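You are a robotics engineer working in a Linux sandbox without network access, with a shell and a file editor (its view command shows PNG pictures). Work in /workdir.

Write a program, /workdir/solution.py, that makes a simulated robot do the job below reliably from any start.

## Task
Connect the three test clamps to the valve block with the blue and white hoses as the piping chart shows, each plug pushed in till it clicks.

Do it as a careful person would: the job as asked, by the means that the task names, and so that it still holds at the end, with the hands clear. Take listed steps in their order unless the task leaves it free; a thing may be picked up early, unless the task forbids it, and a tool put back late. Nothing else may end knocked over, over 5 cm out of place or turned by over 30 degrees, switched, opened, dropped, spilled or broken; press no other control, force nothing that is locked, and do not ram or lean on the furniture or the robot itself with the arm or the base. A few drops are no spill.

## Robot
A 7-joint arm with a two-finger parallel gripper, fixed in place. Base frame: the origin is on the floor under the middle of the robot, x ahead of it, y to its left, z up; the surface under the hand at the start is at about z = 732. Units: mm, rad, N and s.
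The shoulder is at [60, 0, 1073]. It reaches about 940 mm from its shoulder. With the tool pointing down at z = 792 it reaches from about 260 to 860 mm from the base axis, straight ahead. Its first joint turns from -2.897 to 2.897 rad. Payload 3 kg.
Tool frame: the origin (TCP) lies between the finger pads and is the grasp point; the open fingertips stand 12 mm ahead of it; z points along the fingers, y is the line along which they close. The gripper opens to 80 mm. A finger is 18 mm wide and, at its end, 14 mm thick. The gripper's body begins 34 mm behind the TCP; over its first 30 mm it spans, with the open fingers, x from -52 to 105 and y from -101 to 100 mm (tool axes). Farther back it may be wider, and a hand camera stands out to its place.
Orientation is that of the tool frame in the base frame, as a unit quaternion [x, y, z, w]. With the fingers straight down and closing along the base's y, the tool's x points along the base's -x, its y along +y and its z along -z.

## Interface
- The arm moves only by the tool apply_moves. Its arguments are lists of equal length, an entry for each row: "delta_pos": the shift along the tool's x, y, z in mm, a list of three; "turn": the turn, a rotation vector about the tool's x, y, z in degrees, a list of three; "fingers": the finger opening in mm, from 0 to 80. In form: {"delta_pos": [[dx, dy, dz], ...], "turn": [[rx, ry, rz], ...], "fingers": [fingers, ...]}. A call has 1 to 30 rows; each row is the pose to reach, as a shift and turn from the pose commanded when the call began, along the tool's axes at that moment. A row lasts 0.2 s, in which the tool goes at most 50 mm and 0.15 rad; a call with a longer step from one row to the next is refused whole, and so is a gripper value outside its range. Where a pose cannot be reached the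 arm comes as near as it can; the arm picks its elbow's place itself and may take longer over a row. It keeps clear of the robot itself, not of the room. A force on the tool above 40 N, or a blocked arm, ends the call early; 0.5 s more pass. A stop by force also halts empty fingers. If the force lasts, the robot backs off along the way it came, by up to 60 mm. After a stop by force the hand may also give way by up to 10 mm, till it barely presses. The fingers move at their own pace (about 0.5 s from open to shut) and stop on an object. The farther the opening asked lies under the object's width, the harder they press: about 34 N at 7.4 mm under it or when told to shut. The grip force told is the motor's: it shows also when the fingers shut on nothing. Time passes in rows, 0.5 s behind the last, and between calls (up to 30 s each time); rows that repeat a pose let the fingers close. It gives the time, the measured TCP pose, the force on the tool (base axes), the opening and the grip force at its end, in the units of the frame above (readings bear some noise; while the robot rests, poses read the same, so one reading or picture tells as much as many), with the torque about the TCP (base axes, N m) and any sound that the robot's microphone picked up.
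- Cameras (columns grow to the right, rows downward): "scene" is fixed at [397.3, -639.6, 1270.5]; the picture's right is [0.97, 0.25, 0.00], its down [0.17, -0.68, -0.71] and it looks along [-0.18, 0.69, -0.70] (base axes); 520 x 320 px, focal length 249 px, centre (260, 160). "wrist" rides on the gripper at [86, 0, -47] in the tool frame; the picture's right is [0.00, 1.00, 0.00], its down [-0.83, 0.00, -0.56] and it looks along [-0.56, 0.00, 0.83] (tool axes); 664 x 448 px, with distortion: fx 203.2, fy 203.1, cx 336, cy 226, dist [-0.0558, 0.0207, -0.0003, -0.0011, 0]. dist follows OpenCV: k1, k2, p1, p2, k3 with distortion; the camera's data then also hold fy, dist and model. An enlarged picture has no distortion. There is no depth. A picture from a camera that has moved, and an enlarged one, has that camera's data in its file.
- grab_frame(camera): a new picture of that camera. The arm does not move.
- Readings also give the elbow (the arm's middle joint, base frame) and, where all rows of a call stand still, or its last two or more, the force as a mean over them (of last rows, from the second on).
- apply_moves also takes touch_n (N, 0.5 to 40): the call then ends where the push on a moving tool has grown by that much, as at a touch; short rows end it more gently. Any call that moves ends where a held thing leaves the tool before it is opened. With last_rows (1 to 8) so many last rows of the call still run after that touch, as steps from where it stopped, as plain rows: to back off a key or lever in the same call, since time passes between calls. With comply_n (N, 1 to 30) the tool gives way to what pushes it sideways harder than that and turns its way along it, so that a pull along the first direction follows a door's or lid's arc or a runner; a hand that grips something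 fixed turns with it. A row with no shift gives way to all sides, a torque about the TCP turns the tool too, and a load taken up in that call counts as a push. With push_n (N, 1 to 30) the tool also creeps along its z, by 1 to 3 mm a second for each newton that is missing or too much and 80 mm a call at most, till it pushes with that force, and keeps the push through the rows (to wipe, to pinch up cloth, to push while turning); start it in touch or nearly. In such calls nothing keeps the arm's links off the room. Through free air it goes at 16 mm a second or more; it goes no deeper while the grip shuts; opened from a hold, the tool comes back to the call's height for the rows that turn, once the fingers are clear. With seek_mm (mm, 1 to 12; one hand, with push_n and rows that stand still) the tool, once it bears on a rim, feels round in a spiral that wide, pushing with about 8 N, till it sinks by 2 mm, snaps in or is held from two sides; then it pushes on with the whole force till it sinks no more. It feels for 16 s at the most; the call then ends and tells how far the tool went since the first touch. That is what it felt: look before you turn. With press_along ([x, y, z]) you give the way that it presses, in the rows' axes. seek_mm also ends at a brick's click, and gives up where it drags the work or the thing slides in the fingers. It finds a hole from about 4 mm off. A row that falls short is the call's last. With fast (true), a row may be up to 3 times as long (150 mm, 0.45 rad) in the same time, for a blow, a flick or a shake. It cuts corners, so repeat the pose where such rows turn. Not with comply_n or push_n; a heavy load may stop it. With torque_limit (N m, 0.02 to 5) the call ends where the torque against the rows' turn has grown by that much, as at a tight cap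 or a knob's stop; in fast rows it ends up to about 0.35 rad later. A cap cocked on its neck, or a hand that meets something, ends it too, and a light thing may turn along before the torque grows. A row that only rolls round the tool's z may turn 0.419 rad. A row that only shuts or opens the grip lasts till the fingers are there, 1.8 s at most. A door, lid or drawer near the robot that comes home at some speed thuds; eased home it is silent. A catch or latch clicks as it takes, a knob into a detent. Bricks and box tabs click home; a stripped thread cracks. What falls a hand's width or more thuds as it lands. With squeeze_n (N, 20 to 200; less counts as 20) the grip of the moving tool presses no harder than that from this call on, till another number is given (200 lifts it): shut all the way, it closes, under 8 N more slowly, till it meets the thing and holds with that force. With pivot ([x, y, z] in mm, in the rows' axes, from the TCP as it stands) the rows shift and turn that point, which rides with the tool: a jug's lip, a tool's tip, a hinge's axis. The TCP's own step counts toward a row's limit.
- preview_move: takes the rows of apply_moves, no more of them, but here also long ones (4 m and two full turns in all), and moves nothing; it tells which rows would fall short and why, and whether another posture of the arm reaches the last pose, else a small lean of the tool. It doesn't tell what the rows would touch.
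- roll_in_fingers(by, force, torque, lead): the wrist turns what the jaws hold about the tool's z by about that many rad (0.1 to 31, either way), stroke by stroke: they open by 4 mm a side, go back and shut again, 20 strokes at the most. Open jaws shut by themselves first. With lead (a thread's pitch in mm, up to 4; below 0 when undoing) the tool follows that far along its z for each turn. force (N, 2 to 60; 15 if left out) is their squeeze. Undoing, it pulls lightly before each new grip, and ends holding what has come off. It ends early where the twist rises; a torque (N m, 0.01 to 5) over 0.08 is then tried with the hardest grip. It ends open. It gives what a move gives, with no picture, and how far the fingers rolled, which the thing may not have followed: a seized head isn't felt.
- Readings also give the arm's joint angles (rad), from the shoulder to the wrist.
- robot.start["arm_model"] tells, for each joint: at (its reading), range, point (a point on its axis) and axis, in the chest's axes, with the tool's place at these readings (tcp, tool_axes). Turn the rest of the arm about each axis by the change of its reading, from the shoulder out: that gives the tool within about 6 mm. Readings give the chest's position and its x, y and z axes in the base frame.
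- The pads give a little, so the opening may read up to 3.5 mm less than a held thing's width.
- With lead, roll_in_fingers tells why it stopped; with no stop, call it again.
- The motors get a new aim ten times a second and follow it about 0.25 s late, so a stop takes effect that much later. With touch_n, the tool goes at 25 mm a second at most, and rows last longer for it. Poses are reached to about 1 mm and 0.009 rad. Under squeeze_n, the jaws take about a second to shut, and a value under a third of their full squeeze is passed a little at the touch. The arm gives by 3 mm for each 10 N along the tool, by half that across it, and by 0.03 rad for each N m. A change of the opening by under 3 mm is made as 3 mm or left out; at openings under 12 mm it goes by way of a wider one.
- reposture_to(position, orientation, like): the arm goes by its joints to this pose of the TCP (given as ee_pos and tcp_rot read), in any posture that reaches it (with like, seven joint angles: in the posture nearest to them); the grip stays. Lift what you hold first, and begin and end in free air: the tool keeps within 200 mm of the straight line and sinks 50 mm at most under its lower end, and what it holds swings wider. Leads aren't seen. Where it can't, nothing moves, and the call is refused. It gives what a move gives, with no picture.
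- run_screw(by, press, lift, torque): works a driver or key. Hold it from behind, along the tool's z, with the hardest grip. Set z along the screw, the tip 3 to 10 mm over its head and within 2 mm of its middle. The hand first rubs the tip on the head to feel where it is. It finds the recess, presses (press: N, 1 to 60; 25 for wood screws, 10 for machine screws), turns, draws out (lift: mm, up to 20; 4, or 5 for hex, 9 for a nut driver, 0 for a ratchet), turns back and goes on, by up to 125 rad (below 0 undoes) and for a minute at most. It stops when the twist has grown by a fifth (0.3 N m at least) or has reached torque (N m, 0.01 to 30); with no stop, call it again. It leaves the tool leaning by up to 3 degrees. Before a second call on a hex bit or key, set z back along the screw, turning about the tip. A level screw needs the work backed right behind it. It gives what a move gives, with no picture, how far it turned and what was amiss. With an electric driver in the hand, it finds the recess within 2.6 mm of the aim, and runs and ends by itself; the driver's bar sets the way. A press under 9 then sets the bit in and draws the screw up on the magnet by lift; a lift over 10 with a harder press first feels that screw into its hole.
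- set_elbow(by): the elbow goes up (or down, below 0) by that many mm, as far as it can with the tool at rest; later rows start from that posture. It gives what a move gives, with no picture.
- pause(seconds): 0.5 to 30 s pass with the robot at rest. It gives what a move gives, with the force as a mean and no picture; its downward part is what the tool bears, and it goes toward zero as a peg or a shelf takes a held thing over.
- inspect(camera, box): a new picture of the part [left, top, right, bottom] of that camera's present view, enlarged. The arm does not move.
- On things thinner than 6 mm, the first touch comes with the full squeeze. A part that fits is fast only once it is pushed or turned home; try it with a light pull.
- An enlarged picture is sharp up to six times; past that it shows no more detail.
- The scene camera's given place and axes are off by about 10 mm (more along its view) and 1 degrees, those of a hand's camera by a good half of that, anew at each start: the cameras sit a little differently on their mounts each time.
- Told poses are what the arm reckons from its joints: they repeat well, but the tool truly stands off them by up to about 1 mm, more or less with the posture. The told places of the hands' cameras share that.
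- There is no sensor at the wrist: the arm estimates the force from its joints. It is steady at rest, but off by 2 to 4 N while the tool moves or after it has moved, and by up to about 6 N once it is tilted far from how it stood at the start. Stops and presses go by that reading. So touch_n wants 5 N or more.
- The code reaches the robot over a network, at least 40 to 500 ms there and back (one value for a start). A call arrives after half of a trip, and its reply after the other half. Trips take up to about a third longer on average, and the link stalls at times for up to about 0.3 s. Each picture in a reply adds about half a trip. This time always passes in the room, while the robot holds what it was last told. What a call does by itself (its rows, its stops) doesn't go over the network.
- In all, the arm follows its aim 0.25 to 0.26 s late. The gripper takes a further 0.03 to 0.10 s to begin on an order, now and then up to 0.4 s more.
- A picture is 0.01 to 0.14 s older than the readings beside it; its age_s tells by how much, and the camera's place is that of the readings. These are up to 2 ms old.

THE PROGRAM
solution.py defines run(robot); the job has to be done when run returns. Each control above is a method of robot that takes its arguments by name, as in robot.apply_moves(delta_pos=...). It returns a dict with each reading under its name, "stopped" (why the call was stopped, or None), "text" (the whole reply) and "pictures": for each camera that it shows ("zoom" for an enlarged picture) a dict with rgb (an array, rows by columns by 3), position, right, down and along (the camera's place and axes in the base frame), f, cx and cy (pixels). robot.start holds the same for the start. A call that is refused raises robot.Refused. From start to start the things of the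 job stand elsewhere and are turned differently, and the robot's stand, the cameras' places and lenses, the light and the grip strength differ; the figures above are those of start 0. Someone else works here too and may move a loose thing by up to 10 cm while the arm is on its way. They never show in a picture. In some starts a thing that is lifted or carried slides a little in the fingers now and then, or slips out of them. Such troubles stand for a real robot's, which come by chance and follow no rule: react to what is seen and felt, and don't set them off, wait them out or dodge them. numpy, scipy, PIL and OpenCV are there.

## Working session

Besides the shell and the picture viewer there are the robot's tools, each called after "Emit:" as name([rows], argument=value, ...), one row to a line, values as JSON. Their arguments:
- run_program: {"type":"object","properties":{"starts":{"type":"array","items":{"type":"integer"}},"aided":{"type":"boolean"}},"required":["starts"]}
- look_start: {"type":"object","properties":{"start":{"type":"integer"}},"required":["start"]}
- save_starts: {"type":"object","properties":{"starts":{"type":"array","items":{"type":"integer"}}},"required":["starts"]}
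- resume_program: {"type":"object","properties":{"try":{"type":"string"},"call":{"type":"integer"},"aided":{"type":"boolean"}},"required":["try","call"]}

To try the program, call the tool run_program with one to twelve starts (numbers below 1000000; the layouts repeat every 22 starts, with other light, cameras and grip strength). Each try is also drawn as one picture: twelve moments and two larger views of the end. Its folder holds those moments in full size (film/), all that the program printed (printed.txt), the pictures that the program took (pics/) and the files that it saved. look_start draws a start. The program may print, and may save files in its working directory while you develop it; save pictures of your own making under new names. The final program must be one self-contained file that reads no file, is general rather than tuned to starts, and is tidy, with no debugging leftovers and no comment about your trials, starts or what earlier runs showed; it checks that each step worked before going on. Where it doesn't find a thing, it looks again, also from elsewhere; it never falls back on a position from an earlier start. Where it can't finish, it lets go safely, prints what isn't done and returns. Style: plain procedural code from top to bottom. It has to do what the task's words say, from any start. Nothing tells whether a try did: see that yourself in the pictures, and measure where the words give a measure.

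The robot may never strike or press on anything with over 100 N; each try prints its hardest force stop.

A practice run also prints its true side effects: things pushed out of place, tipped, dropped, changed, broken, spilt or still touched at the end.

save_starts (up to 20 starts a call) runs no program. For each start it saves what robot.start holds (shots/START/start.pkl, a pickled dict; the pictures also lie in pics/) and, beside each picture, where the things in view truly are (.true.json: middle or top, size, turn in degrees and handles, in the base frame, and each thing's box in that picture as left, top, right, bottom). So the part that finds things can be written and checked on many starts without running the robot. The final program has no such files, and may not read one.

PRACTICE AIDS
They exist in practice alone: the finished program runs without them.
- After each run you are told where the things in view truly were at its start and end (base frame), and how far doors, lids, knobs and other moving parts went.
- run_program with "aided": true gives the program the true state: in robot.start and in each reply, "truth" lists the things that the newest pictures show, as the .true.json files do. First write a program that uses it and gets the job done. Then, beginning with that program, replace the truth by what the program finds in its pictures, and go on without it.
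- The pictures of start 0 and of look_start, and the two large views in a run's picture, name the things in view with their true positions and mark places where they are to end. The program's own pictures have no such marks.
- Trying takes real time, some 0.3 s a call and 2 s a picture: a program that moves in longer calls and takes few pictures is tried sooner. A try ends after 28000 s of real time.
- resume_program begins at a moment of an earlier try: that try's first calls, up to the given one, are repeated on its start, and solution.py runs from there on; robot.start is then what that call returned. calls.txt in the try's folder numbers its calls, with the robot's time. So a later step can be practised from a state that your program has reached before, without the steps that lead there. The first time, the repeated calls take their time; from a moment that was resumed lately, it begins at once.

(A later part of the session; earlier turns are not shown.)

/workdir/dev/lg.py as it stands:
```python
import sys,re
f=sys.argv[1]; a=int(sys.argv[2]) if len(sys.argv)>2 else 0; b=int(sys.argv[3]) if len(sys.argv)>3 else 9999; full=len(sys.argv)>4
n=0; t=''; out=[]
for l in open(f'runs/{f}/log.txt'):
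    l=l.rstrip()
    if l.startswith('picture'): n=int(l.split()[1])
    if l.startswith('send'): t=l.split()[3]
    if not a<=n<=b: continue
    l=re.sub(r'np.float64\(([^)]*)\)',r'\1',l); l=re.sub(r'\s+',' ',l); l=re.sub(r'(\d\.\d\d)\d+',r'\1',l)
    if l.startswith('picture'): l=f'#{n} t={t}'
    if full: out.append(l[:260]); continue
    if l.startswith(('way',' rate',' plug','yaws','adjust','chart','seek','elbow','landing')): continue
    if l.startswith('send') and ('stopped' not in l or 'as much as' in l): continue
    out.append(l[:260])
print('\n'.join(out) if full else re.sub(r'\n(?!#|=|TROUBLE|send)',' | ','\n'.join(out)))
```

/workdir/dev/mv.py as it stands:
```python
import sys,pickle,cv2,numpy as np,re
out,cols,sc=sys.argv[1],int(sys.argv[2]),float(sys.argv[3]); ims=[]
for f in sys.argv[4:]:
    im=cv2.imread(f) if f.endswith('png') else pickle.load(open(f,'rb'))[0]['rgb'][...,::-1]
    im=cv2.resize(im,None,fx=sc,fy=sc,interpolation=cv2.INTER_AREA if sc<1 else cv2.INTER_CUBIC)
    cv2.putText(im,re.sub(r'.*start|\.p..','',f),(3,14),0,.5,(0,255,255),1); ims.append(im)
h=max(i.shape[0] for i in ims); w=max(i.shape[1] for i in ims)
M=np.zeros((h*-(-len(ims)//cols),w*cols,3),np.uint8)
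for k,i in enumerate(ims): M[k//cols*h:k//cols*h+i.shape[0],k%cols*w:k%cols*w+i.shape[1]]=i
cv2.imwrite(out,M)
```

```bash
cd /workdir; python3 dev/lg.py 018_start1 20 21 f | cut -c1-230; cd runs/018_start1;  python3 ../../dev/mv.py ../../v/a.png 3 0.7 v016.pkl v017.pkl v020.pkl v021.pkl v022.pkl v027.pkl
```

```text
#20 t=163.7
held 39.6 -0.2 -9.2 clear 0.80 width 14.6
send 3 t 165.3 to [670.24 121.39 817.3 249.93 -43. 0. ] err [-1.04 0.71 -4.5 ] F [-0.4 1.3 -0.9] w 14.6 q [-0.77 0.89 0.9 2.1 0.36 0.23 -1.73]
send 3 t 166.5 to [670.24 121.39 806.3 249.93 -43. 0. ] err [-0.84 0.71 6.5 ] F [-0.5 1.5 -0.9] w 14.6 q [-0.77 0.89 0.9 2.1 0.36 0.23 -1.73] stopped in row 2: the force on the tool changed by as much as was asked; the commanded p
depth 0.5
seek 171.0 [0. 0. 0.] [-1.14 1.39 6.86] : [4.36, -2.96] | the tool went since the first touch: [-0.3, -2.3, -8.7] | chest position: [0.0, -0.0, 1072.9] | chest axes: [[1.0, 0.0, 0.0], [0.0, 1.0, 0.0], [0.0, 0.0, 1.0]] | stopped in
depth 9.2 moved [ 1.66 -0.18]
send 9 t 173.4 to [669.5 119.9 796.3 249.93 -43. 0. ] err [-0.1 -0.2 3.7] F [-1.9 2.1 10.4] w 14.6 q [-0.76 0.92 0.89 2.09 0.35 0.21 -1.74] snap
depth 13.3 snap
send 4 t 175.6 to [669.4 119.7 800. 249.93 -43. 0. ] err [-0.1 0.2 0.1] F [-0.43 1.86 0.81] w 28.5 q [-0.76 0.92 0.89 2.09 0.35 0.21 -1.74]
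send 3 t 176.9 to [664.6 106.55 814. 249.93 -43. 0. ] err [-0.3 0.75 -4. ] F [0.5 1.2 0.4] w 28.6 q [-0.81 0.89 0.9 2.12 0.35 0.23 -1.75]
#21 t=176.9
send 3 t 178.4 to [657.73 87.76 849. 249.93 -43. 0. ] err [-0.23 1.44 -4.1 ] F [-0.5 2.6 -1.4] w 28.6 q [-0.9 0.8 0.96 2.18 0.36 0.28 -1.73]
no way miss 0.12 []
way 9 of 24 cost 2.5 step 0.17 margin 0.85 ends [ 0.17 0.64 0.42 1. -0.11 1.78 0.54]
send 25 t 181.2 to [ 660.33 296.71 1132.35 179.93 15.75 0. ] err [ -14.83 -192.41 -252.25] F [-2.3 5.2 -6.4] w 28.6 q [-0.65 0.5 0.78 2.21 0.25 0.36 -1.38] stopped in row 5: the force on the tool passed its limit at 47 N (the read
way 0 of 24 cost 1.9 step 0.18 margin 0.81 ends [-0.05 0.37 0.6 1.44 -0.12 1.54 0.55]
send 17 t 182.7 to [ 622.65 274.23 1140.36 -180.07 9.5 0. ] err [ 19.45 -161.83 -233.06] F [-0.5 1.9 0.6] w 28.6 q [-0.56 0.38 0.72 2.24 0.28 0.36 -1.19] stopped in row 4: the force on the tool passed its limit at 45 N (the readin
way 0 of 24 cost 1.7 step 0.17 margin 0.79 ends [-0.18 0.12 0.65 1.74 -0.05 1.36 0.49]
send 17 t 186.8 to [ 584.05 251.76 1149.08 -180.07 3.25 0. ] err [ 0.85 -1.06 -1.68] F [-1.13 1.13 -0.54] w 28.6 q [-0.16 0.12 0.63 1.73 -0.04 1.37 0.48] pop, thud, thud, thud
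elbow 187.8 [-0.16 0.12 0.63 1.73 -0.04 1.37 0.48] [ 0.85 -1.16 -1.78]
```

View /workdir/v/a.png

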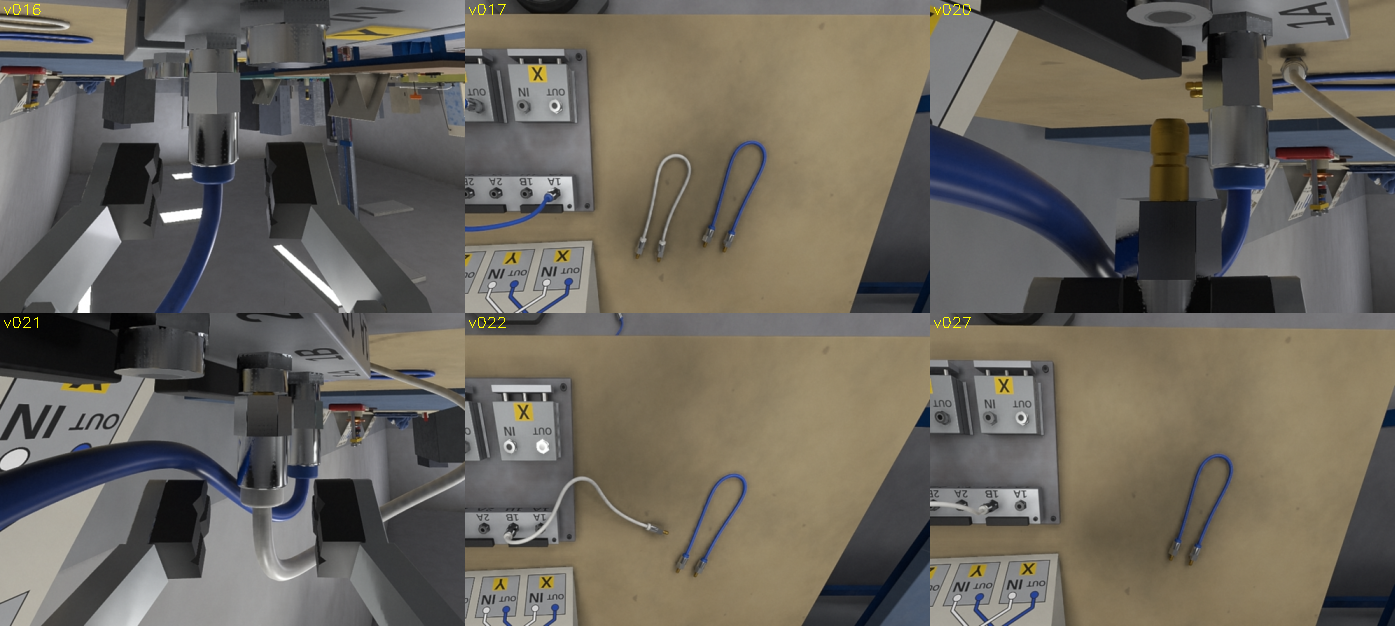

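```bash
cd /workdir; sed -i "s/(('way',' rate'/(('no way','spot','way',' rate'/" dev/lg.py; python3 dev/lg.py 018_start3 7 99 | cut -c1-300
```

```text
#7 t=26.4
#8 t=35.4 | close [0.55 2.33 0. ] 2.0 3.16 | took high 0.4 width 14.4
#9 t=41.7 | held 38.0 0.2 -5.7 clear 0.87 width 14.4
#10 t=52.7 | held 39.3 1.0 -7.5 clear 0.81 width 14.4 | depth 0.1 | depth 9.3 moved [ 3.65 -0.24] | depth 14.2 snap
#11 t=69.3
#12 t=77.2
#13 t=85.3 | close [0.9 1.43 0. ] -3.0 3.00 | took high -2.2 width 14.7
#14 t=91.8 | held 42.0 -0.8 -1.4 clear 0.80 width 14.7
#15 t=99.1 | held 43.3 0.2 -4.7 clear 0.77 width 14.4 | depth 4.3 | depth 11.4 | depth 15.6 snap
#16 t=111.6
===== 1B Y IN white
#17 t=119.5 | aside [110. 234.64 15. ] 136.96 2.45 to [ 40. 350. 18.]
#18 t=142.7
#19 t=153.9 | close [0.9 0.4 0. ] 0.0 3.29 | took high -0.6 width 14.7
#20 t=160.2 | held 38.9 -0.2 -6.0 clear 0.81 width 14.7
#21 t=172.7 | held 40.0 0.7 -7.5 clear 0.77 width 14.7 | depth 0.5 | depth 9.2 moved [ 2.05 -0.17] | depth 14.7 snap
#22 t=186.8
#23 t=194.7
#24 t=201.7 | close [ 0.28 -0.27 0. ] 0.0 3.27 | took high -1.9 width 15.4
#25 t=207.9 | held 36.0 0.0 -3.1 clear 0.76 width 15.4
#26 t=217.4 | held 37.5 1.0 -9.3 clear 0.77 width 15.0 | depth 6.3 | depth 11.1 | depth 14.9 snap
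#27 t=229.6
===== X OUT 2A blue
#28 t=237.7
#29 t=248.4 | close [0.9 0.98 0. ] 1.0 3.21 | took high -2.2 width 14.7
#30 t=254.7 | held 38.3 0.2 -3.2 clear 0.71 width 14.7
#31 t=267.3 | held 39.6 0.6 -6.9 clear 0.75 width 14.7 | depth 0.7 | depth 8.8 moved [1.1 1.78] | depth 14.4 snap
#32 t=288.0
#33 t=295.7 | aside [-54.66 403.96 15. ] 123.96 0.71 to [ 40. 350. 18.]
#34 t=319.7
#35 t=327.9 | close [-0.21 0.32 0. ] 1.0 3.15 | took high -2.3 width 14.7
#36 t=334.1 | held 38.0 -0.3 -1.9 clear 0.67 width 14.7
#37 t=344.1 | held 39.2 0.9 -5.1 clear 0.75 width 14.7 | depth 3.8 | depth 9.4 moved [ 1. -0.04] | depth 10.1 | depth 10.3 | depth 14.2 snap
#38 t=365.1
===== X IN 2B white
#39 t=372.5
#40 t=380.3
#41 t=391.7 | close [ 1.86 -0.5 0. ] -2.0 3.27 | took high -2.2 width 15.0
#42 t=398.0 | held 36.8 0.0 -5.2 clear 0.84 width 15.0
#43 t=414.4 | held 38.3 0.8 -9.2 clear 0.72 width 14.7
send 3 t 416.3 to [315.95 371.5 827.51 295.03 -43. 0. ] err [-0.25 0.6 -4.71] F [-2.3 0.8 1.7] w 14.7 q [ 0.21 0.32 0.62 2.53 1.45 0.51 -2.58] stopped in row 3: the force on the tool passed its limit at 40 N (the readings are from after the stop); the commande | depth 0.6 | depth 9.3 moved [ 1.82 -0
#44 t=429.6
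#45 t=437.5
#46 t=444.5 | close [-0.86 -0.38 -0. ] 5.0 2.95 | took high -1.8 width 14.7
#47 t=450.8 | held 23.6 -4.5 -12.6 clear 0.17 width 15.7
TROUBLE the plug does not sit well in the fingers
#48 t=459.7
#49 t=464.9 | close [0.28 0.21 0. ] 2.0 3.23 | took high -2.3 width 16.0
#50 t=471.3 | held 36.2 -0.2 -2.1 clear 0.78 width 16.0
#51 t=480.5 | held 37.9 1.0 -9.1 clear 0.78 width 16.0 | depth 6.2 | depth 9.8 | depth 10.0 | depth 10.3
#52 t=494.1 | held 37.8 0.4 -4.6 clear 0.75 width 15.0 | depth 4.0 | depth 8.2 moved [1.57 1.38] | depth 9.5 | depth 9.8 | depth 10.2
#53 t=514.3 | held 37.8 0.6 -7.4 clear 0.78 width 14.7 | depth 0.1 | depth 9.3 moved [2.34 0.42] | depth 10.6 | depth 14.4 snap
#54 t=530.8
===== Z OUT 3A blue
#55 t=537.7
#56 t=547.3 | close [ 1.51 -0.08 0. ] -1.0 3.23 | took high -2.2 width 14.7
#57 t=553.6 | held 38.1 -0.5 -2.4 clear 0.87 width 14.7
#58 t=569.2 | held 39.7 0.7 -9.2 clear 0.85 width 14.7 | depth 1.8 | depth 9.4 moved [ 1.36 -0.12] | depth 14.3 snap
#59 t=582.5
#60 t=589.8
#61 t=597.0 | close [ 0.44 0.14 -0. ] 1.0 2.77
TROUBLE the fingers met something beside the plug
#62 t=610.6
#63 t=617.3 | close [0.85 0.06 0. ] 1.0 3.12 | took high 1.9 width 14.7
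#64 t=623.7 | held 38.6 -0.6 -9.5 clear 0.85 width 14.7
#65 t=630.6 | held 39.5 -0.6 -11.5 clear 0.79 width 14.7 | depth 0.1 | depth 12.3 moved [-5.09 -0.47] | depth 12.8 | depth 13.4 | depth 14.1
#66 t=649.1 | held 37.7 0.6 -19.2 clear 0.79 width 14.7
TROUBLE the plug does not sit well in the fingers
#67 t=667.3
#68 t=674.4 | close [0.84 1.04 0. ] 1.0 3.24 | took high -0.1 width 14.7
#69 t=680.7 | held 37.7 0.2 -5.0 clear 0.81 width 14.7
#70 t=686.5 | held 39.9 0.5 -10.2 clear 0.78 width 14.7 | depth 1.4 | depth 10.1 moved [1.7 0.41] | depth 11.5 | depth 15.7 snap
#71 t=702.3
===== Z IN 3B white
#72 t=710.2 | aside [ 6.06 -251.13 13. ] 177.96 1.60 to [ 40. -350. 16.]
#73 t=730.4
#74 t=738.5 | close [ 1.04 -0.25 0. ] 0.0 3.29 | took high -0.4 width 14.7
#75 t=744.8 | held 39.5 -0.2 -6.8 clear 0.84 width 14.7
#76 t=758.3 | held 41.4 0.0 -8.1 clear 0.88 width 14.7 | depth 4.7 | depth 10.6 | depth 11.8 | depth 13.2
#77 t=772.1 | held 39.0 0.6 -12.1 clear 0.89 width 14.7 | depth 4.9 | depth 11.6 | depth 15.0 snap
#78 t=784.7
#79 t=792.0 | aside [ 47.95 -218.78 15. ] -82.03 0.05 to [ 40. -350. 18.]
#80 t=816.3
#81 t=824.4 | close [ 0.75 -0.11 0. ] 0.0 3.34
send 3 t 827.9 to [695.15 146.49 737.1 -41.77 47. 0. ] err [4.55 1.91 5.9 ] F [0.2 1.6 0. ] w 28.8 q [-2.1 -1.08 2.34 1.89 -0.68 0.19 -1.08] stopped in row 3: the arm was blocked (forearm on something outside); the commanded pose is now the measured one | took high 6.1 width 13.8
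TROUBLE the plug was taken badly
#82 t=845.7
#83 t=853.6 | close [ 0.36 -1.26 0. ] 2.0 3.31
send 2 t 855.5 to [732.06 194.29 757.1 -22.77 47. 0. ] err [ 0.54 6.11 22.4 ] F [0.1 1.6 1.1] w 28.8 q [-2.04 -1.14 2.26 1.87 -0.41 -0.06 -1.53] stopped in row 2: the arm was blocked (forearm on something outside); the commanded pose is now the measured one
send 7 t 857.0 to [732.06 194.29 737.1 -22.77 47. 0. ] err [ 5.44 7.71 42.9 ] F [-2.2 0.2 -0.3] w 28.8 q [-2.04 -1.15 2.25 1.85 -0.4 -0.07 -1.52] stopped in row 4: the arm was blocked (forearm on something outside); the commanded pose is now the measured one
TROUBLE the fingers met something beside the plug
#84 t=866.7
#85 t=874.8 | close [1.3 0.5 0. ] 1.0 3.29
send 2 t 876.6 to [728.95 188.39 757.1 -24.33 47. 0. ] err [-11.05 8.01 26.3 ] F [-0.4 2.1 -0.4] w 28.8 q [-2. -1.11 2.25 1.92 -0.38 -0.03 -1.53] stopped in row 2: the arm was blocked (forearm on something outside); the commanded pose is now the measured one
send 7 t 877.9 to [728.95 188.39 737.1 -24.33 47. 0. ] err [-7.05 11.81 48.5 ] F [-0.5 0.6 -0.1] w 28.8 q [-2. -1.11 2.24 1.91 -0.38 -0.04 -1.52] stopped in row 3: the arm was blocked (forearm on something outside); the commanded pose is now the measured one
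TROUBLE the fingers met something beside the plug
#86 t=887.5 | aside [ 96.15 -337.28 15. ] 108.96 0.05 to [ 40. -350. 18.]
#87 t=908.2
#88 t=915.8 | close [ 1.17 -0.25 0. ] 1.0 3.34 | took high -1.9 width 15.0
#89 t=922.2 | held 37.1 0.4 -3.6 clear 0.81 width 14.7
#90 t=929.6 | held 38.8 0.7 -9.3 clear 0.85 width 14.7 | depth 6.3 | depth 10.4 | depth 10.8 | depth 14.8 snap
#91 t=944.5
#92 t=951.6
```

```bash
cd /workdir; python3 dev/lg.py 018_start8 7 52 | cut -c1-300; python3 dev/lg.py 018_start0 7 55 | cut -c1-300
```

```text
#7 t=30.9
#8 t=43.5 | close [0.07 0.98 0. ] 1.0 3.23 | took high 0.5 width 14.4
#9 t=50.4 | held 38.4 -0.2 -5.8 clear 0.85 width 14.4
#10 t=65.2 | held 39.0 -0.2 -12.5 clear 0.84 width 14.4 | depth 0.6 | depth 9.9 moved [ 3.68 -0.5 ] | depth 11.6 | depth 16.1 snap
#11 t=85.5
#12 t=93.0
#13 t=99.6 | close [ 0.33 -0.37 0. ] -1.0 3.29 | took high -1.2 width 14.5
#14 t=106.5 | held 38.8 1.6 -2.9 clear 0.81 width 14.5
#15 t=115.9 | held 40.0 0.6 -7.7 clear 0.80 width 14.5 | depth 0.8 | depth 9.7 moved [ 3.24 -0.44] | depth 14.1 snap
#16 t=132.5
===== 1B Y IN white
#17 t=140.7
#18 t=151.1 | close [0.94 0.77 0. ] 1.0 3.29 | took high -2.6 width 14.6
#19 t=158.0 | held 38.8 0.4 -5.0 clear 0.83 width 14.6
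#20 t=172.7 | held 39.2 0.4 -9.0 clear 0.82 width 14.5 | depth 0.6 | depth 9.3 moved [ 2.57 -1.11] | depth 13.8 snap
#21 t=187.6
#22 t=194.2
#23 t=202.8
TROUBLE the plug is not where it was seen
#24 t=212.3
#25 t=218.3 | close [ 0.45 -0.76 0. ] -3.0 3.27 | took high -1.8 width 15.6
#26 t=224.9 | held 37.2 0.8 -3.1 clear 0.83 width 14.6
#27 t=234.5 | held 38.7 0.6 -9.4 clear 0.80 width 14.3 | depth 0.3 | depth 7.7 moved [ 2.5 -1. ] | depth 10.5 | depth 14.6 snap
#28 t=251.9
===== X OUT 2A blue
#29 t=260.1 | aside [ 80.47 247.53 15. ] -2.81 0.05 to [ 40. 350. 18.]
#30 t=289.2
#31 t=297.1 | close [-0.24 -0.65 0. ] 0.0 3.26
send 3 t 300.9 to [ 641.68 346.87 737.21 -311.57 47. 0. ] err [-1.08 2.03 -2.41] F [0.3 0.3 1.1] w 28.6 q [0.44 0.89 0.13 1.68 2.43 0.26 0.4 ] stopped in row 3: the force on the tool passed its limit at 40 N (the readings are from after the stop); the commande | took high -2.2 width 14.6
#32 t=304.1 | held 38.4 0.8 -3.7 clear 0.78 width 14.6
#33 t=320.0 | held 38.6 0.3 -9.2 clear 0.81 width 14.6 | depth 0.5 | depth 9.4 moved [2.67 0.16] | depth 14.4 snap
#34 t=335.0
#35 t=342.9
#36 t=349.2 | close [-0.17 0.25 0. ] -1.0 3.16 | took high -2.2 width 14.6
#37 t=356.4 | held 38.2 0.8 -3.2 clear 0.81 width 14.6
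#38 t=366.2 | held 39.2 0.6 -9.2 clear 0.84 width 14.4 | depth 0.7 | depth 9.4 moved [ 2.24 -0.6 ] | depth 10.7 | depth 14.8 snap
#39 t=383.8
===== X IN 2B white
#40 t=391.1
#41 t=397.5
#42 t=407.8 | close [ 1.31 -1.51 0. ] -4.0 3.30 | took high -2.4 width 14.6
#43 t=414.9 | held 38.3 0.5 -3.8 clear 0.85 width 14.6
#44 t=432.5 | held 38.7 0.3 -11.1 clear 0.77 width 14.6 | depth 0.6 | depth 8.6 moved [ 2.59 -0.49] | depth 9.9 | depth 10.4 | depth 10.8
#45 t=453.5 | held 37.7 0.2 -9.3 clear 0.76 width 14.6 | depth -0.1 | depth 8.8 moved [ 3.59 -0.1 ] | depth 14.1 snap
#46 t=471.4
#47 t=479.8
#48 t=485.2 | close [-0.54 0.22 0. ] 1.0 3.15 | took high -1.9 width 14.5
#49 t=492.1 | held 48.9 0.8 -9.3 clear 0.80 width 14.5
TROUBLE the plug does not sit well in the fingers
#50 t=508.5
#51 t=515.0 | close [-0.01 1.34 0. ] 1.0 3.14 | took high -1.8 width 14.6
#52 t=522.0 | held 37.9 1.0 -3.9 clear 0.81 width 14.6
#7 t=24.9
#8 t=35.7 | close [0.71 0.99 0. ] -1.0 3.20 | took high 2.8 width 14.4
#9 t=41.2 | held 37.4 -0.2 -7.2 clear 0.84 width 14.4
#10 t=52.7 | held 38.0 0.4 -13.7 clear 0.83 width 14.4 | depth 0.2 | depth 9.3 moved [3.95 0.18] | depth 11.4 | depth 15.3 snap
#11 t=69.7
#12 t=77.2
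#13 t=83.3 | close [0.2 0.33 0. ] -3.0 2.98 | took high -2.2 width 14.4
#14 t=88.8 | held 40.0 0.7 -3.4 clear 0.82 width 14.4
#15 t=97.3 | held 41.8 0.8 -5.7 clear 0.81 width 14.4 | depth 1.7 | depth 8.7 moved [ 1.33 -1.8 ] | depth 9.8 | depth 10.1 | depth 10.3
#16 t=118.6 | held 40.9 -0.0 -5.9 clear 0.82 width 14.4 | depth 2.4 | depth 7.7 moved [ 1.84 -1.06] | depth 8.5 | depth 8.8 | depth 9.0
#17 t=139.5 | held 41.1 0.1 -7.2 clear 0.81 width 14.4 | depth 2.2 | depth 7.8 moved [ 1.35 -1.24] | depth 9.2 | depth 9.7 | depth 10.1
TROUBLE the plug did not click into port Y OUT
#18 t=176.9
#19 t=182.2 | close [0.04 0.39 0. ] -1.0 3.28 | took high 1.4 width 14.4
#20 t=187.7 | held 37.0 -0.7 -9.0 clear 0.73 width 14.4
#21 t=194.7 | held 38.1 -0.6 -15.0 clear 0.79 width 14.4 | depth 0.5 | depth 9.1 moved [ 4.01 -0.07] | depth 14.7 snap
#22 t=208.9
===== 1B Y IN white
#23 t=216.4
#24 t=224.4 | close [0.91 1.18 0. ] 3.0 3.25 | took high -2.3 width 14.8
#25 t=230.0 | held 38.6 0.0 -3.1 clear 0.86 width 14.8
#26 t=241.4 | held 39.5 0.1 -9.1 clear 0.81 width 14.4 | depth -0.5 | depth 8.2 moved [2.34 0.54] | depth 13.7 snap
#27 t=254.7
#28 t=260.5
#29 t=267.5 | close [ 0.06 -0.87 0. ] 0.0 3.30 | took high -2.1 width 14.8
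#30 t=272.8 | held 37.7 0.3 -4.2 clear 0.79 width 14.8
#31 t=281.0 | held 38.5 0.3 -9.5 clear 0.81 width 14.8 | depth 0.3 | depth 9.0 moved [ 2.3 -1. ] | depth 14.1 snap
#32 t=293.9
===== X OUT 2A blue
#33 t=301.4 | aside [ -7.21 249.88 15. ] 189.77 0.91 to [ 40. 350. 18.]
#34 t=321.6
#35 t=331.2 | close [-0.02 0.94 0. ] 1.0 3.24 | took high -1.9 width 14.8
#36 t=336.6 | held 37.7 -1.1 -5.1 clear 0.65 width 14.8
#37 t=348.0 | held 38.3 -0.4 -9.3 clear 0.80 width 14.8 | depth 0.1 | depth 8.9 moved [2.38 0.05] | depth 14.2 snap
#38 t=361.9
#39 t=369.0
#40 t=376.8 | close [-0.36 0.04 0. ] 0.0 3.28 | took high -1.3 width 14.8
#41 t=382.5 | held 38.2 0.1 -5.1 clear 0.82 width 14.8
#42 t=390.5 | held 39.1 0.4 -9.6 clear 0.83 width 14.8 | depth -0.1 | depth 8.6 moved [2.65 0.05] | depth 14.0 snap
#43 t=403.9
===== X IN 2B white
#44 t=410.8
#45 t=418.5
TROUBLE a hose cannot be reached
#46 t=432.1
#47 t=439.6
#48 t=450.7 | close [ 2.38 -0.9 0. ] -1.0 3.34 | took high 3.0 width 14.4
#49 t=456.9 | held 38.0 -1.9 -9.8 clear 0.80 width 14.4
#50 t=472.5 | held 39.3 -0.8 -15.8 clear 0.77 width 14.4 | depth 0.4 | depth 8.0 moved [1.35 0.88] | depth 11.9 | depth 13.7 | depth 16.1
#51 t=491.0 | held 35.1 -0.0 -15.8 clear 0.75 width 14.4 | depth -0.2 | depth 8.5 moved [4.33 0.27] | depth 14.4 snap
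#52 t=506.7
#53 t=513.4
#54 t=522.0
#55 t=529.1
```

```bash
cd /workdir; f() { python3 dev/lg.py $1 $2 $3 f | grep -v '^way\|^no way' | sed 's/ q \[[^]]*\]//; s/: \[[-0-9., ]*\] |//; s/| chest.*//' | cut -c1-150; }; f 018_start0 15 16; echo; f 018_start8 44 44; echo; f 018_start3 65 65; f 018_start3 76 76; grep -m2 '^seek' runs/018_start0/log.txt | cut -c200-; cd runs; python3 ../dev/mv.py ../v/a.png 4 0.55 018_start0/v01{4,5,6}.pkl 018_start3/v0{46,47,51}.pkl 018_start8/v0{44,48,49}.pkl 018_start3/v0{65,66,76}.pkl
```

```text
#15 t=97.3
held 41.8 0.8 -5.7 clear 0.81 width 14.4
send 3 t 98.8 to [487.94 19.44 830.72 250.23 -43. 0. ] err [-0.34 0.46 -4.02] F [-0.5 0.5 -0.7] w 14.4
send 3 t 100.0 to [487.94 19.44 819.72 250.23 -43. 0. ] err [-0.34 0.06 5.28] F [ 0.1 -0.3 -0.6] w 14.4 stopped in row 2: the force on the tool change
depth 1.7
seek 109.0 [0. 0. 0.] [-0.15 -0.77 8.19]  the tool went since the first touch: [-1.5, 0.0, -4.8] 
depth 8.7 moved [ 1.33 -1.8 ]
send 10 t 111.7 to [485.8 18.8 809.72 250.23 -43. 0. ] err [ 0.7 -0.3 7.18] F [-3.5 2.1 20.7] w 14.4
depth 9.8
send 8 t 113.9 to [486.5 18.5 808.22 250.23 -43. 0. ] err [ 0.3 -0.1 8.38] F [-7.6 2.5 26.9] w 14.4
depth 10.1
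send 8 t 116.1 to [486.8 18.4 806.72 250.23 -43. 0. ] err [0.1 0. 9.68] F [-8.6 2.5 30.4] w 14.4
depth 10.3
send 9 t 118.6 to [487.94 19.44 851.72 250.23 -43. 0. ] err [-0.14 -0.34 0.08] F [ 0.6 -0.5 -0.1] w 14.4
#16 t=118.6
held 40.9 -0.0 -5.9 clear 0.82 width 14.4
send 4 t 120.3 to [487.12 19.67 829.83 250.23 -43. 0. ] err [-0.02 -0.07 -0.63] F [-0.3 -0.4 0.3] w 14.4
send 3 t 121.7 to [487.12 19.67 818.83 250.23 -43. 0. ] err [-0.52 -0.87 4.57] F [-1.3 -2. 1.8] w 14.4 stopped in row 3: the force on the tool changed
depth 2.4
seek 129.9 [0. 0. 0.] [-0.71 0.47 9.07]  the tool went since the first touch: [-1.0, -0.6, -3.7] 
depth 7.7 moved [ 1.84 -1.06]
send 10 t 132.6 to [485.5 18.3 808.83 250.23 -43. 0. ] err [ 0.8 -0.1 8.47] F [-3.9 2.2 28.4] w 14.4
depth 8.5
send 8 t 134.8 to [486.3 18.2 807.33 250.23 -43. 0. ] err [0.4 0. 9.67] F [-7.2 1.9 31.8] w 14.4
depth 8.8
send 8 t 137.1 to [486.7 18.2 805.83 250.23 -43. 0. ] err [-0.1 0.1 10.97] F [-7.4 2.3 34.9] w 14.4
depth 9.0
send 9 t 139.5 to [487.12 19.67 850.83 250.23 -43. 0. ] err [-0.02 -0.37 -0.33] F [-0.1 -0.2 -0.4] w 14.4

#44 t=432.5
held 38.7 0.3 -11.1 clear 0.77 width 14.6
send 4 t 434.8 to [537.25 90.17 828.02 249.82 -43. 0. ] err [ 0.05 0.53 -3.92] F [0.7 2.1 2.2] w 14.6
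send 3 t 436.3 to [537.25 90.17 817.02 249.82 -43. 0. ] err [0.55 0.83 6.38] F [0.5 2.4 3.7] w 14.6 stopped in row 3: the force on the tool changed by
depth 0.6
seek 442.9 [0. 0. 0.] [1.25 1.56 7.14]  the tool went since the first touch: [-1.9, -2.6, -7.8] 
depth 8.6 moved [ 2.59 -0.49]
send 10 t 445.8 to [535.9 87.9 807.02 249.82 -43. 0. ] err [-0.1 -0.8 7.08] F [-6.6 1. 24.2] w 14.6
depth 9.9
send 8 t 448.3 to [535.8 87.1 805.52 249.82 -43. 0. ] err [ 0. -0.6 8.08] F [-6. 3.3 27.7] w 14.6
depth 10.4
send 8 t 450.8 to [535.8 86.5 804.02 249.82 -43. 0. ] err [-0.1 -0.4 9.18] F [-8.2 2.5 30.2] w 14.6
depth 10.8
send 9 t 453.5 to [537.25 90.17 849.02 249.82 -43. 0. ] err [ 0.75 -0.17 -1.32] F [2.1 0.1 1.9] w 14.6

#65 t=630.6
held 39.5 -0.6 -11.5 clear 0.79 width 14.7
send 4 t 632.7 to [531.06 344.03 817.85 -59.97 -43. 0. ] err [-1.36 -0.33 -0.75] F [-1.1 2.2 1.1] w 14.7
send 3 t 634.1 to [531.06 344.03 806.85 -59.97 -43. 0. ] err [-1.16 0.17 6.95] F [-1.4 1.8 1.7] w 14.7 stopped in row 3: the force on the tool changed
depth 0.1
seek 639.2 [0. 0. 0.] [-2.5 1.58 8.79]  the tool went since the first touch: [-1.8, 4.1, -12.3] 
depth 12.3 moved [-5.09 -0.47]
send 9 t 641.8 to [528.1 348.2 796.85 -59.97 -43. 0. ] err [ 0.9 -0.1 4.15] F [-3.9 -0.2 13.4] w 14.7
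depth 12.8
send 8 t 644.2 to [529. 348.1 795.35 -59.97 -43. 0. ] err [ 0.9 -0.4 5.05] F [-3.1 -0.5 16.6] w 14.7
depth 13.4
send 8 t 646.5 to [529.9 347.7 793.85 -59.97 -43. 0. ] err [ 1.4 -0.4 5.85] F [-4. -1.3 18.6] w 14.7
depth 14.1
send 9 t 649.1 to [531.06 344.03 838.85 -59.97 -43. 0. ] err [ 0.24 -0.13 -0.65] F [-1.3 1.7 -0.2] w 14.7
#76 t=758.3
held 41.4 0.0 -8.1 clear 0.88 width 14.7
send 3 t 760.2 to [478.61 203.59 830.67 250.03 -43. 0. ] err [ 0.09 1.01 -0.97] F [-1.1 3.7 1.5] w 14.7
send 3 t 762.0 to [478.61 203.59 819.67 250.03 -43. 0. ] err [0.19 0.61 2.33] F [-2. 2.7 3.6] w 14.7 stopped in row 3: the force on the tool changed b
depth 4.7
send 11 t 764.9 to [478.8 204.2 809.67 250.03 -43. 0. ] err [ 0.1 -0.3 6.33] F [-5.1 3.1 26.3] w 14.7
depth 10.6
send 8 t 767.3 to [478.9 203.9 808.17 250.03 -43. 0. ] err [ 0.1 -0.5 6.63] F [-3.5 1. 23.7] w 14.7
depth 11.8
send 8 t 769.7 to [479. 203.4 806.67 250.03 -43. 0. ] err [-0.3 -0.7 6.73] F [-5.4 0.5 24.4] w 14.7
depth 13.2
send 8 t 772.1 to [478.61 203.59 851.67 250.03 -43. 0. ] err [-0.01 0.21 -0.17] F [-1. 1.5 -0.3] w 14.7
.0], [0.0, 0.0, 1.0]] | stopped in row 2: it sank and bears again, or is held from two sides; the commanded pose is now the measured one
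.0], [0.0, 0.0, 1.0]] | stopped in row 2: it sank and bears again, or is held from two sides; the commanded pose is now the measured one
```

View /workdir/v/a.png

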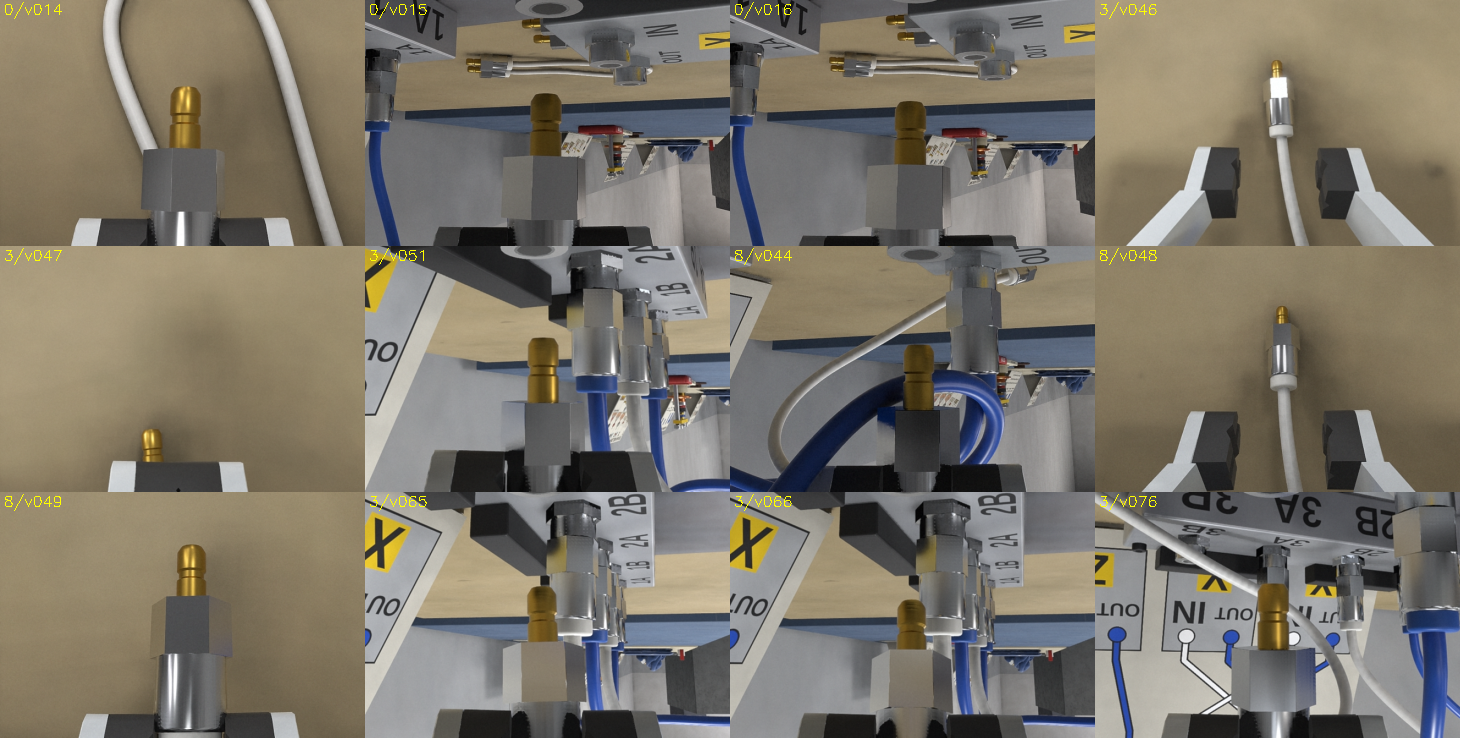

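```bash
cd /workdir; python3 dev/lg.py 018_start0 45 45 f | cut -c1-150 | head -24;  python3 dev/lg.py 018_start8 53 58 f | grep -v '^spot\|^no way' | sed 's/ err.* w / w /' | cut -c1-170 | head -50; cd runs; python3 ../dev/mv.py ../v/a.png 3 0.7 018_start0/v0{48,49,53}.pkl 018_start8/v0{53,54,56}.pkl
```

```text
#45 t=418.5
 plug white [ 213.18 -430.53 8. ] yaw -9 score 2.8 len 380 True
 plug blue [ 258.59 -249.22 8. ] yaw -20 score 2.8 len 370 True
 plug blue [ 272.78 -209.55 8. ] yaw -19 score 2.8 len 365 True
 plug white [ 221.08 -389.71 8. ] yaw -10 score 2.7 len 380 True
 plug white [ 157.04 -266.18 8. ] yaw 9 score 2.7 len 370 True
 plug white [ 150.74 -223.11 8. ] yaw 9 score 2.0 len 370 True
 rate [ 213.18 -430.53 8. ] room 130.8 clutter 0.00 covered 0.00 0
 rate [ 221.08 -389.71 8. ] room 92.4 clutter 0.00 covered 0.00 0
 rate [ 157.04 -266.18 8. ] room 15.5 clutter 0.41 covered 0.01 0
 rate [ 150.74 -223.11 8. ] room -14.5 clutter 0.30 covered 0.01 0
no way miss 0.28 []
no way miss 0.17 []
no way miss 0.01 []
spot [ -35. -350. 16.3] 0.15
no way miss 0.59 []
spot [ -35. -350. 16.3] 0.15
no way miss 0.70 []
spot [ -35. -350. 16.3] 0.15
no way miss 0.85 []
spot [ -35. -350. 16.3] 0.15
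no way miss 0.99 []
spot [ -35. -350. 16.3] 0.15
no way miss 0.62 []
#53 t=532.2
held 44.8 0.2 -7.4 clear 0.61 width 14.5
TROUBLE the plug does not sit well in the fingers
way 0 of 24 cost 2.3 step 0.23 margin 0.55 ends [ 0.14 1.18 -0.67 1.49 -0.77 0.09 -1.38]
send 27 t 538.7 to [ 779.25 -275.38 752.21 303.07 47. 0. ] w 0.0 q [-0.1 0.66 -0.24 1.54 -0.33 0.71 -1.98] stopped in row 18: the held thing left the tool; the commanded 
send 3 t 540.4 to [ 770.6 -256.6 946.5 -69.67 25.45 -0.17] w 29.0 q [-0.1 0.66 -0.24 1.54 -0.33 0.71 -1.97]
send 3 t 541.9 to [ 770.6 -256.6 996.5 -69.67 25.45 -0.17] w 29.0 q [-0.11 0.6 -0.23 1.51 -0.32 0.8 -2.01]
way 4 of 24 cost 2.3 step 0.16 margin 0.98 ends [ 0.55 0.52 -0.27 1.15 0.22 1.75 0.3 ]
send 29 t 548.7 to [ 659.53 250.32 1132.57 -180.18 15.75 0. ] w 29.0 q [ 0.54 0.52 -0.26 1.15 0.21 1.74 0.31]
#54 t=548.7
way 0 of 12 cost 0.9 step 0.10 margin 1.05 ends [-0.02 0.55 -0.51 1.16 0.13 1.73 -0.49]
send 23 t 555.1 to [ 657.82 -250.56 1132.57 -180.18 15.75 0. ] w 29.0 q [-0.03 0.55 -0.5 1.16 0.13 1.73 -0.49]
elbow 556.8 [-0.28 0.51 -0.13 1.16 -0.04 1.73 -0.39] [-0.02 0.26 -0.07]
#55 t=555.1
 plug white [ 136.64 -194.32 8. ] yaw 20 score 3.0 len 375 True
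 plug white [ 150.29 -234.35 8. ] yaw 20 score 2.9 len 370 True
 plug blue [ 137.26 -287.04 8. ] yaw 1 score 2.9 len 370 True
 plug blue [ 142.81 -327.79 8. ] yaw 1 score 2.8 len 370 True
 plug white [120.62 -51.56 8. ] yaw -91 score 2.6 len 65 False
 rate [120.62 -51.56 8. ] room -14.5 clutter 0.50 covered 0.00 0
TROUBLE a hose cannot be reached
send 3 t 565.2 to [ 657.82 -250.56 1132.57 -180.18 15.75 0. ] w 29.0 q [-0.28 0.51 -0.13 1.16 -0.04 1.73 -0.39]
send 3 t 566.6 to [ 657.82 -250.56 1182.57 -180.18 15.75 0. ] w 29.0 q [-0.28 0.56 -0.13 0.95 -0.04 1.89 -0.41]
way 0 of 12 cost 0.9 step 0.14 margin 0.85 ends [0.27 0.51 0.13 1.16 0.04 1.73 0.4 ]
send 23 t 572.2 to [ 659.53 250.32 1132.57 -180.18 15.75 0. ] w 29.0 q [0.27 0.52 0.13 1.15 0.04 1.73 0.4 ]
#56 t=572.2
way 0 of 12 cost 0.9 step 0.10 margin 1.05 ends [-0.27 0.51 -0.14 1.17 -0.04 1.73 -0.4 ]
send 23 t 578.6 to [ 657.82 -250.56 1132.57 -180.18 15.75 0. ] w 29.0 q [-0.27 0.51 -0.14 1.16 -0.04 1.73 -0.39]
#57 t=578.6
 plug blue [ 138.27 -286.72 8. ] yaw 1 score 2.9 len 370 True
 plug white [ 137.36 -194.18 8. ] yaw 20 score 2.9 len 375 True
 plug white [ 150.97 -234.34 8. ] yaw 19 score 2.9 len 375 True
 plug blue [ 142.31 -327.71 8. ] yaw 2 score 2.8 len 370 True
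 plug white [121.59 -51.27 8. ] yaw -90 score 2.7 len 65 False
 rate [121.59 -51.27 8. ] room -14.5 clutter 0.50 covered 0.00 0
TROUBLE a hose cannot be reached
send 3 t 587.8 to [ 657.82 -250.56 1132.57 -180.18 15.75 0. ] w 29.0 q [-0.27 0.51 -0.14 1.16 -0.04 1.73 -0.39]
send 3 t 589.3 to [ 657.82 -250.56 1182.57 -180.18 15.75 0. ] w 29.0 q [-0.28 0.56 -0.14 0.96 -0.03 1.88 -0.41]
way 0 of 12 cost 0.9 step 0.14 margin 0.85 ends [0.28 0.51 0.12 1.16 0.05 1.73 0.4 ]
send 23 t 594.9 to [ 659.53 250.32 1132.57 -180.18 15.75 0. ] w 29.0 q [0.27 0.52 0.13 1.16 0.04 1.73 0.4 ]
#58 t=594.9
way 0 of 12 cost 0.9 step 0.10 margin 1.05 ends [-0.27 0.51 -0.14 1.17 -0.04 1.73 -0.4 ]
send 23 t 601.3 to [ 657.82 -250.56 1132.57 -180.18 15.75 0. ] w 29.0 q [-0.27 0.51 -0.14 1.16 -0.03 1.73 -0.4 ]
```

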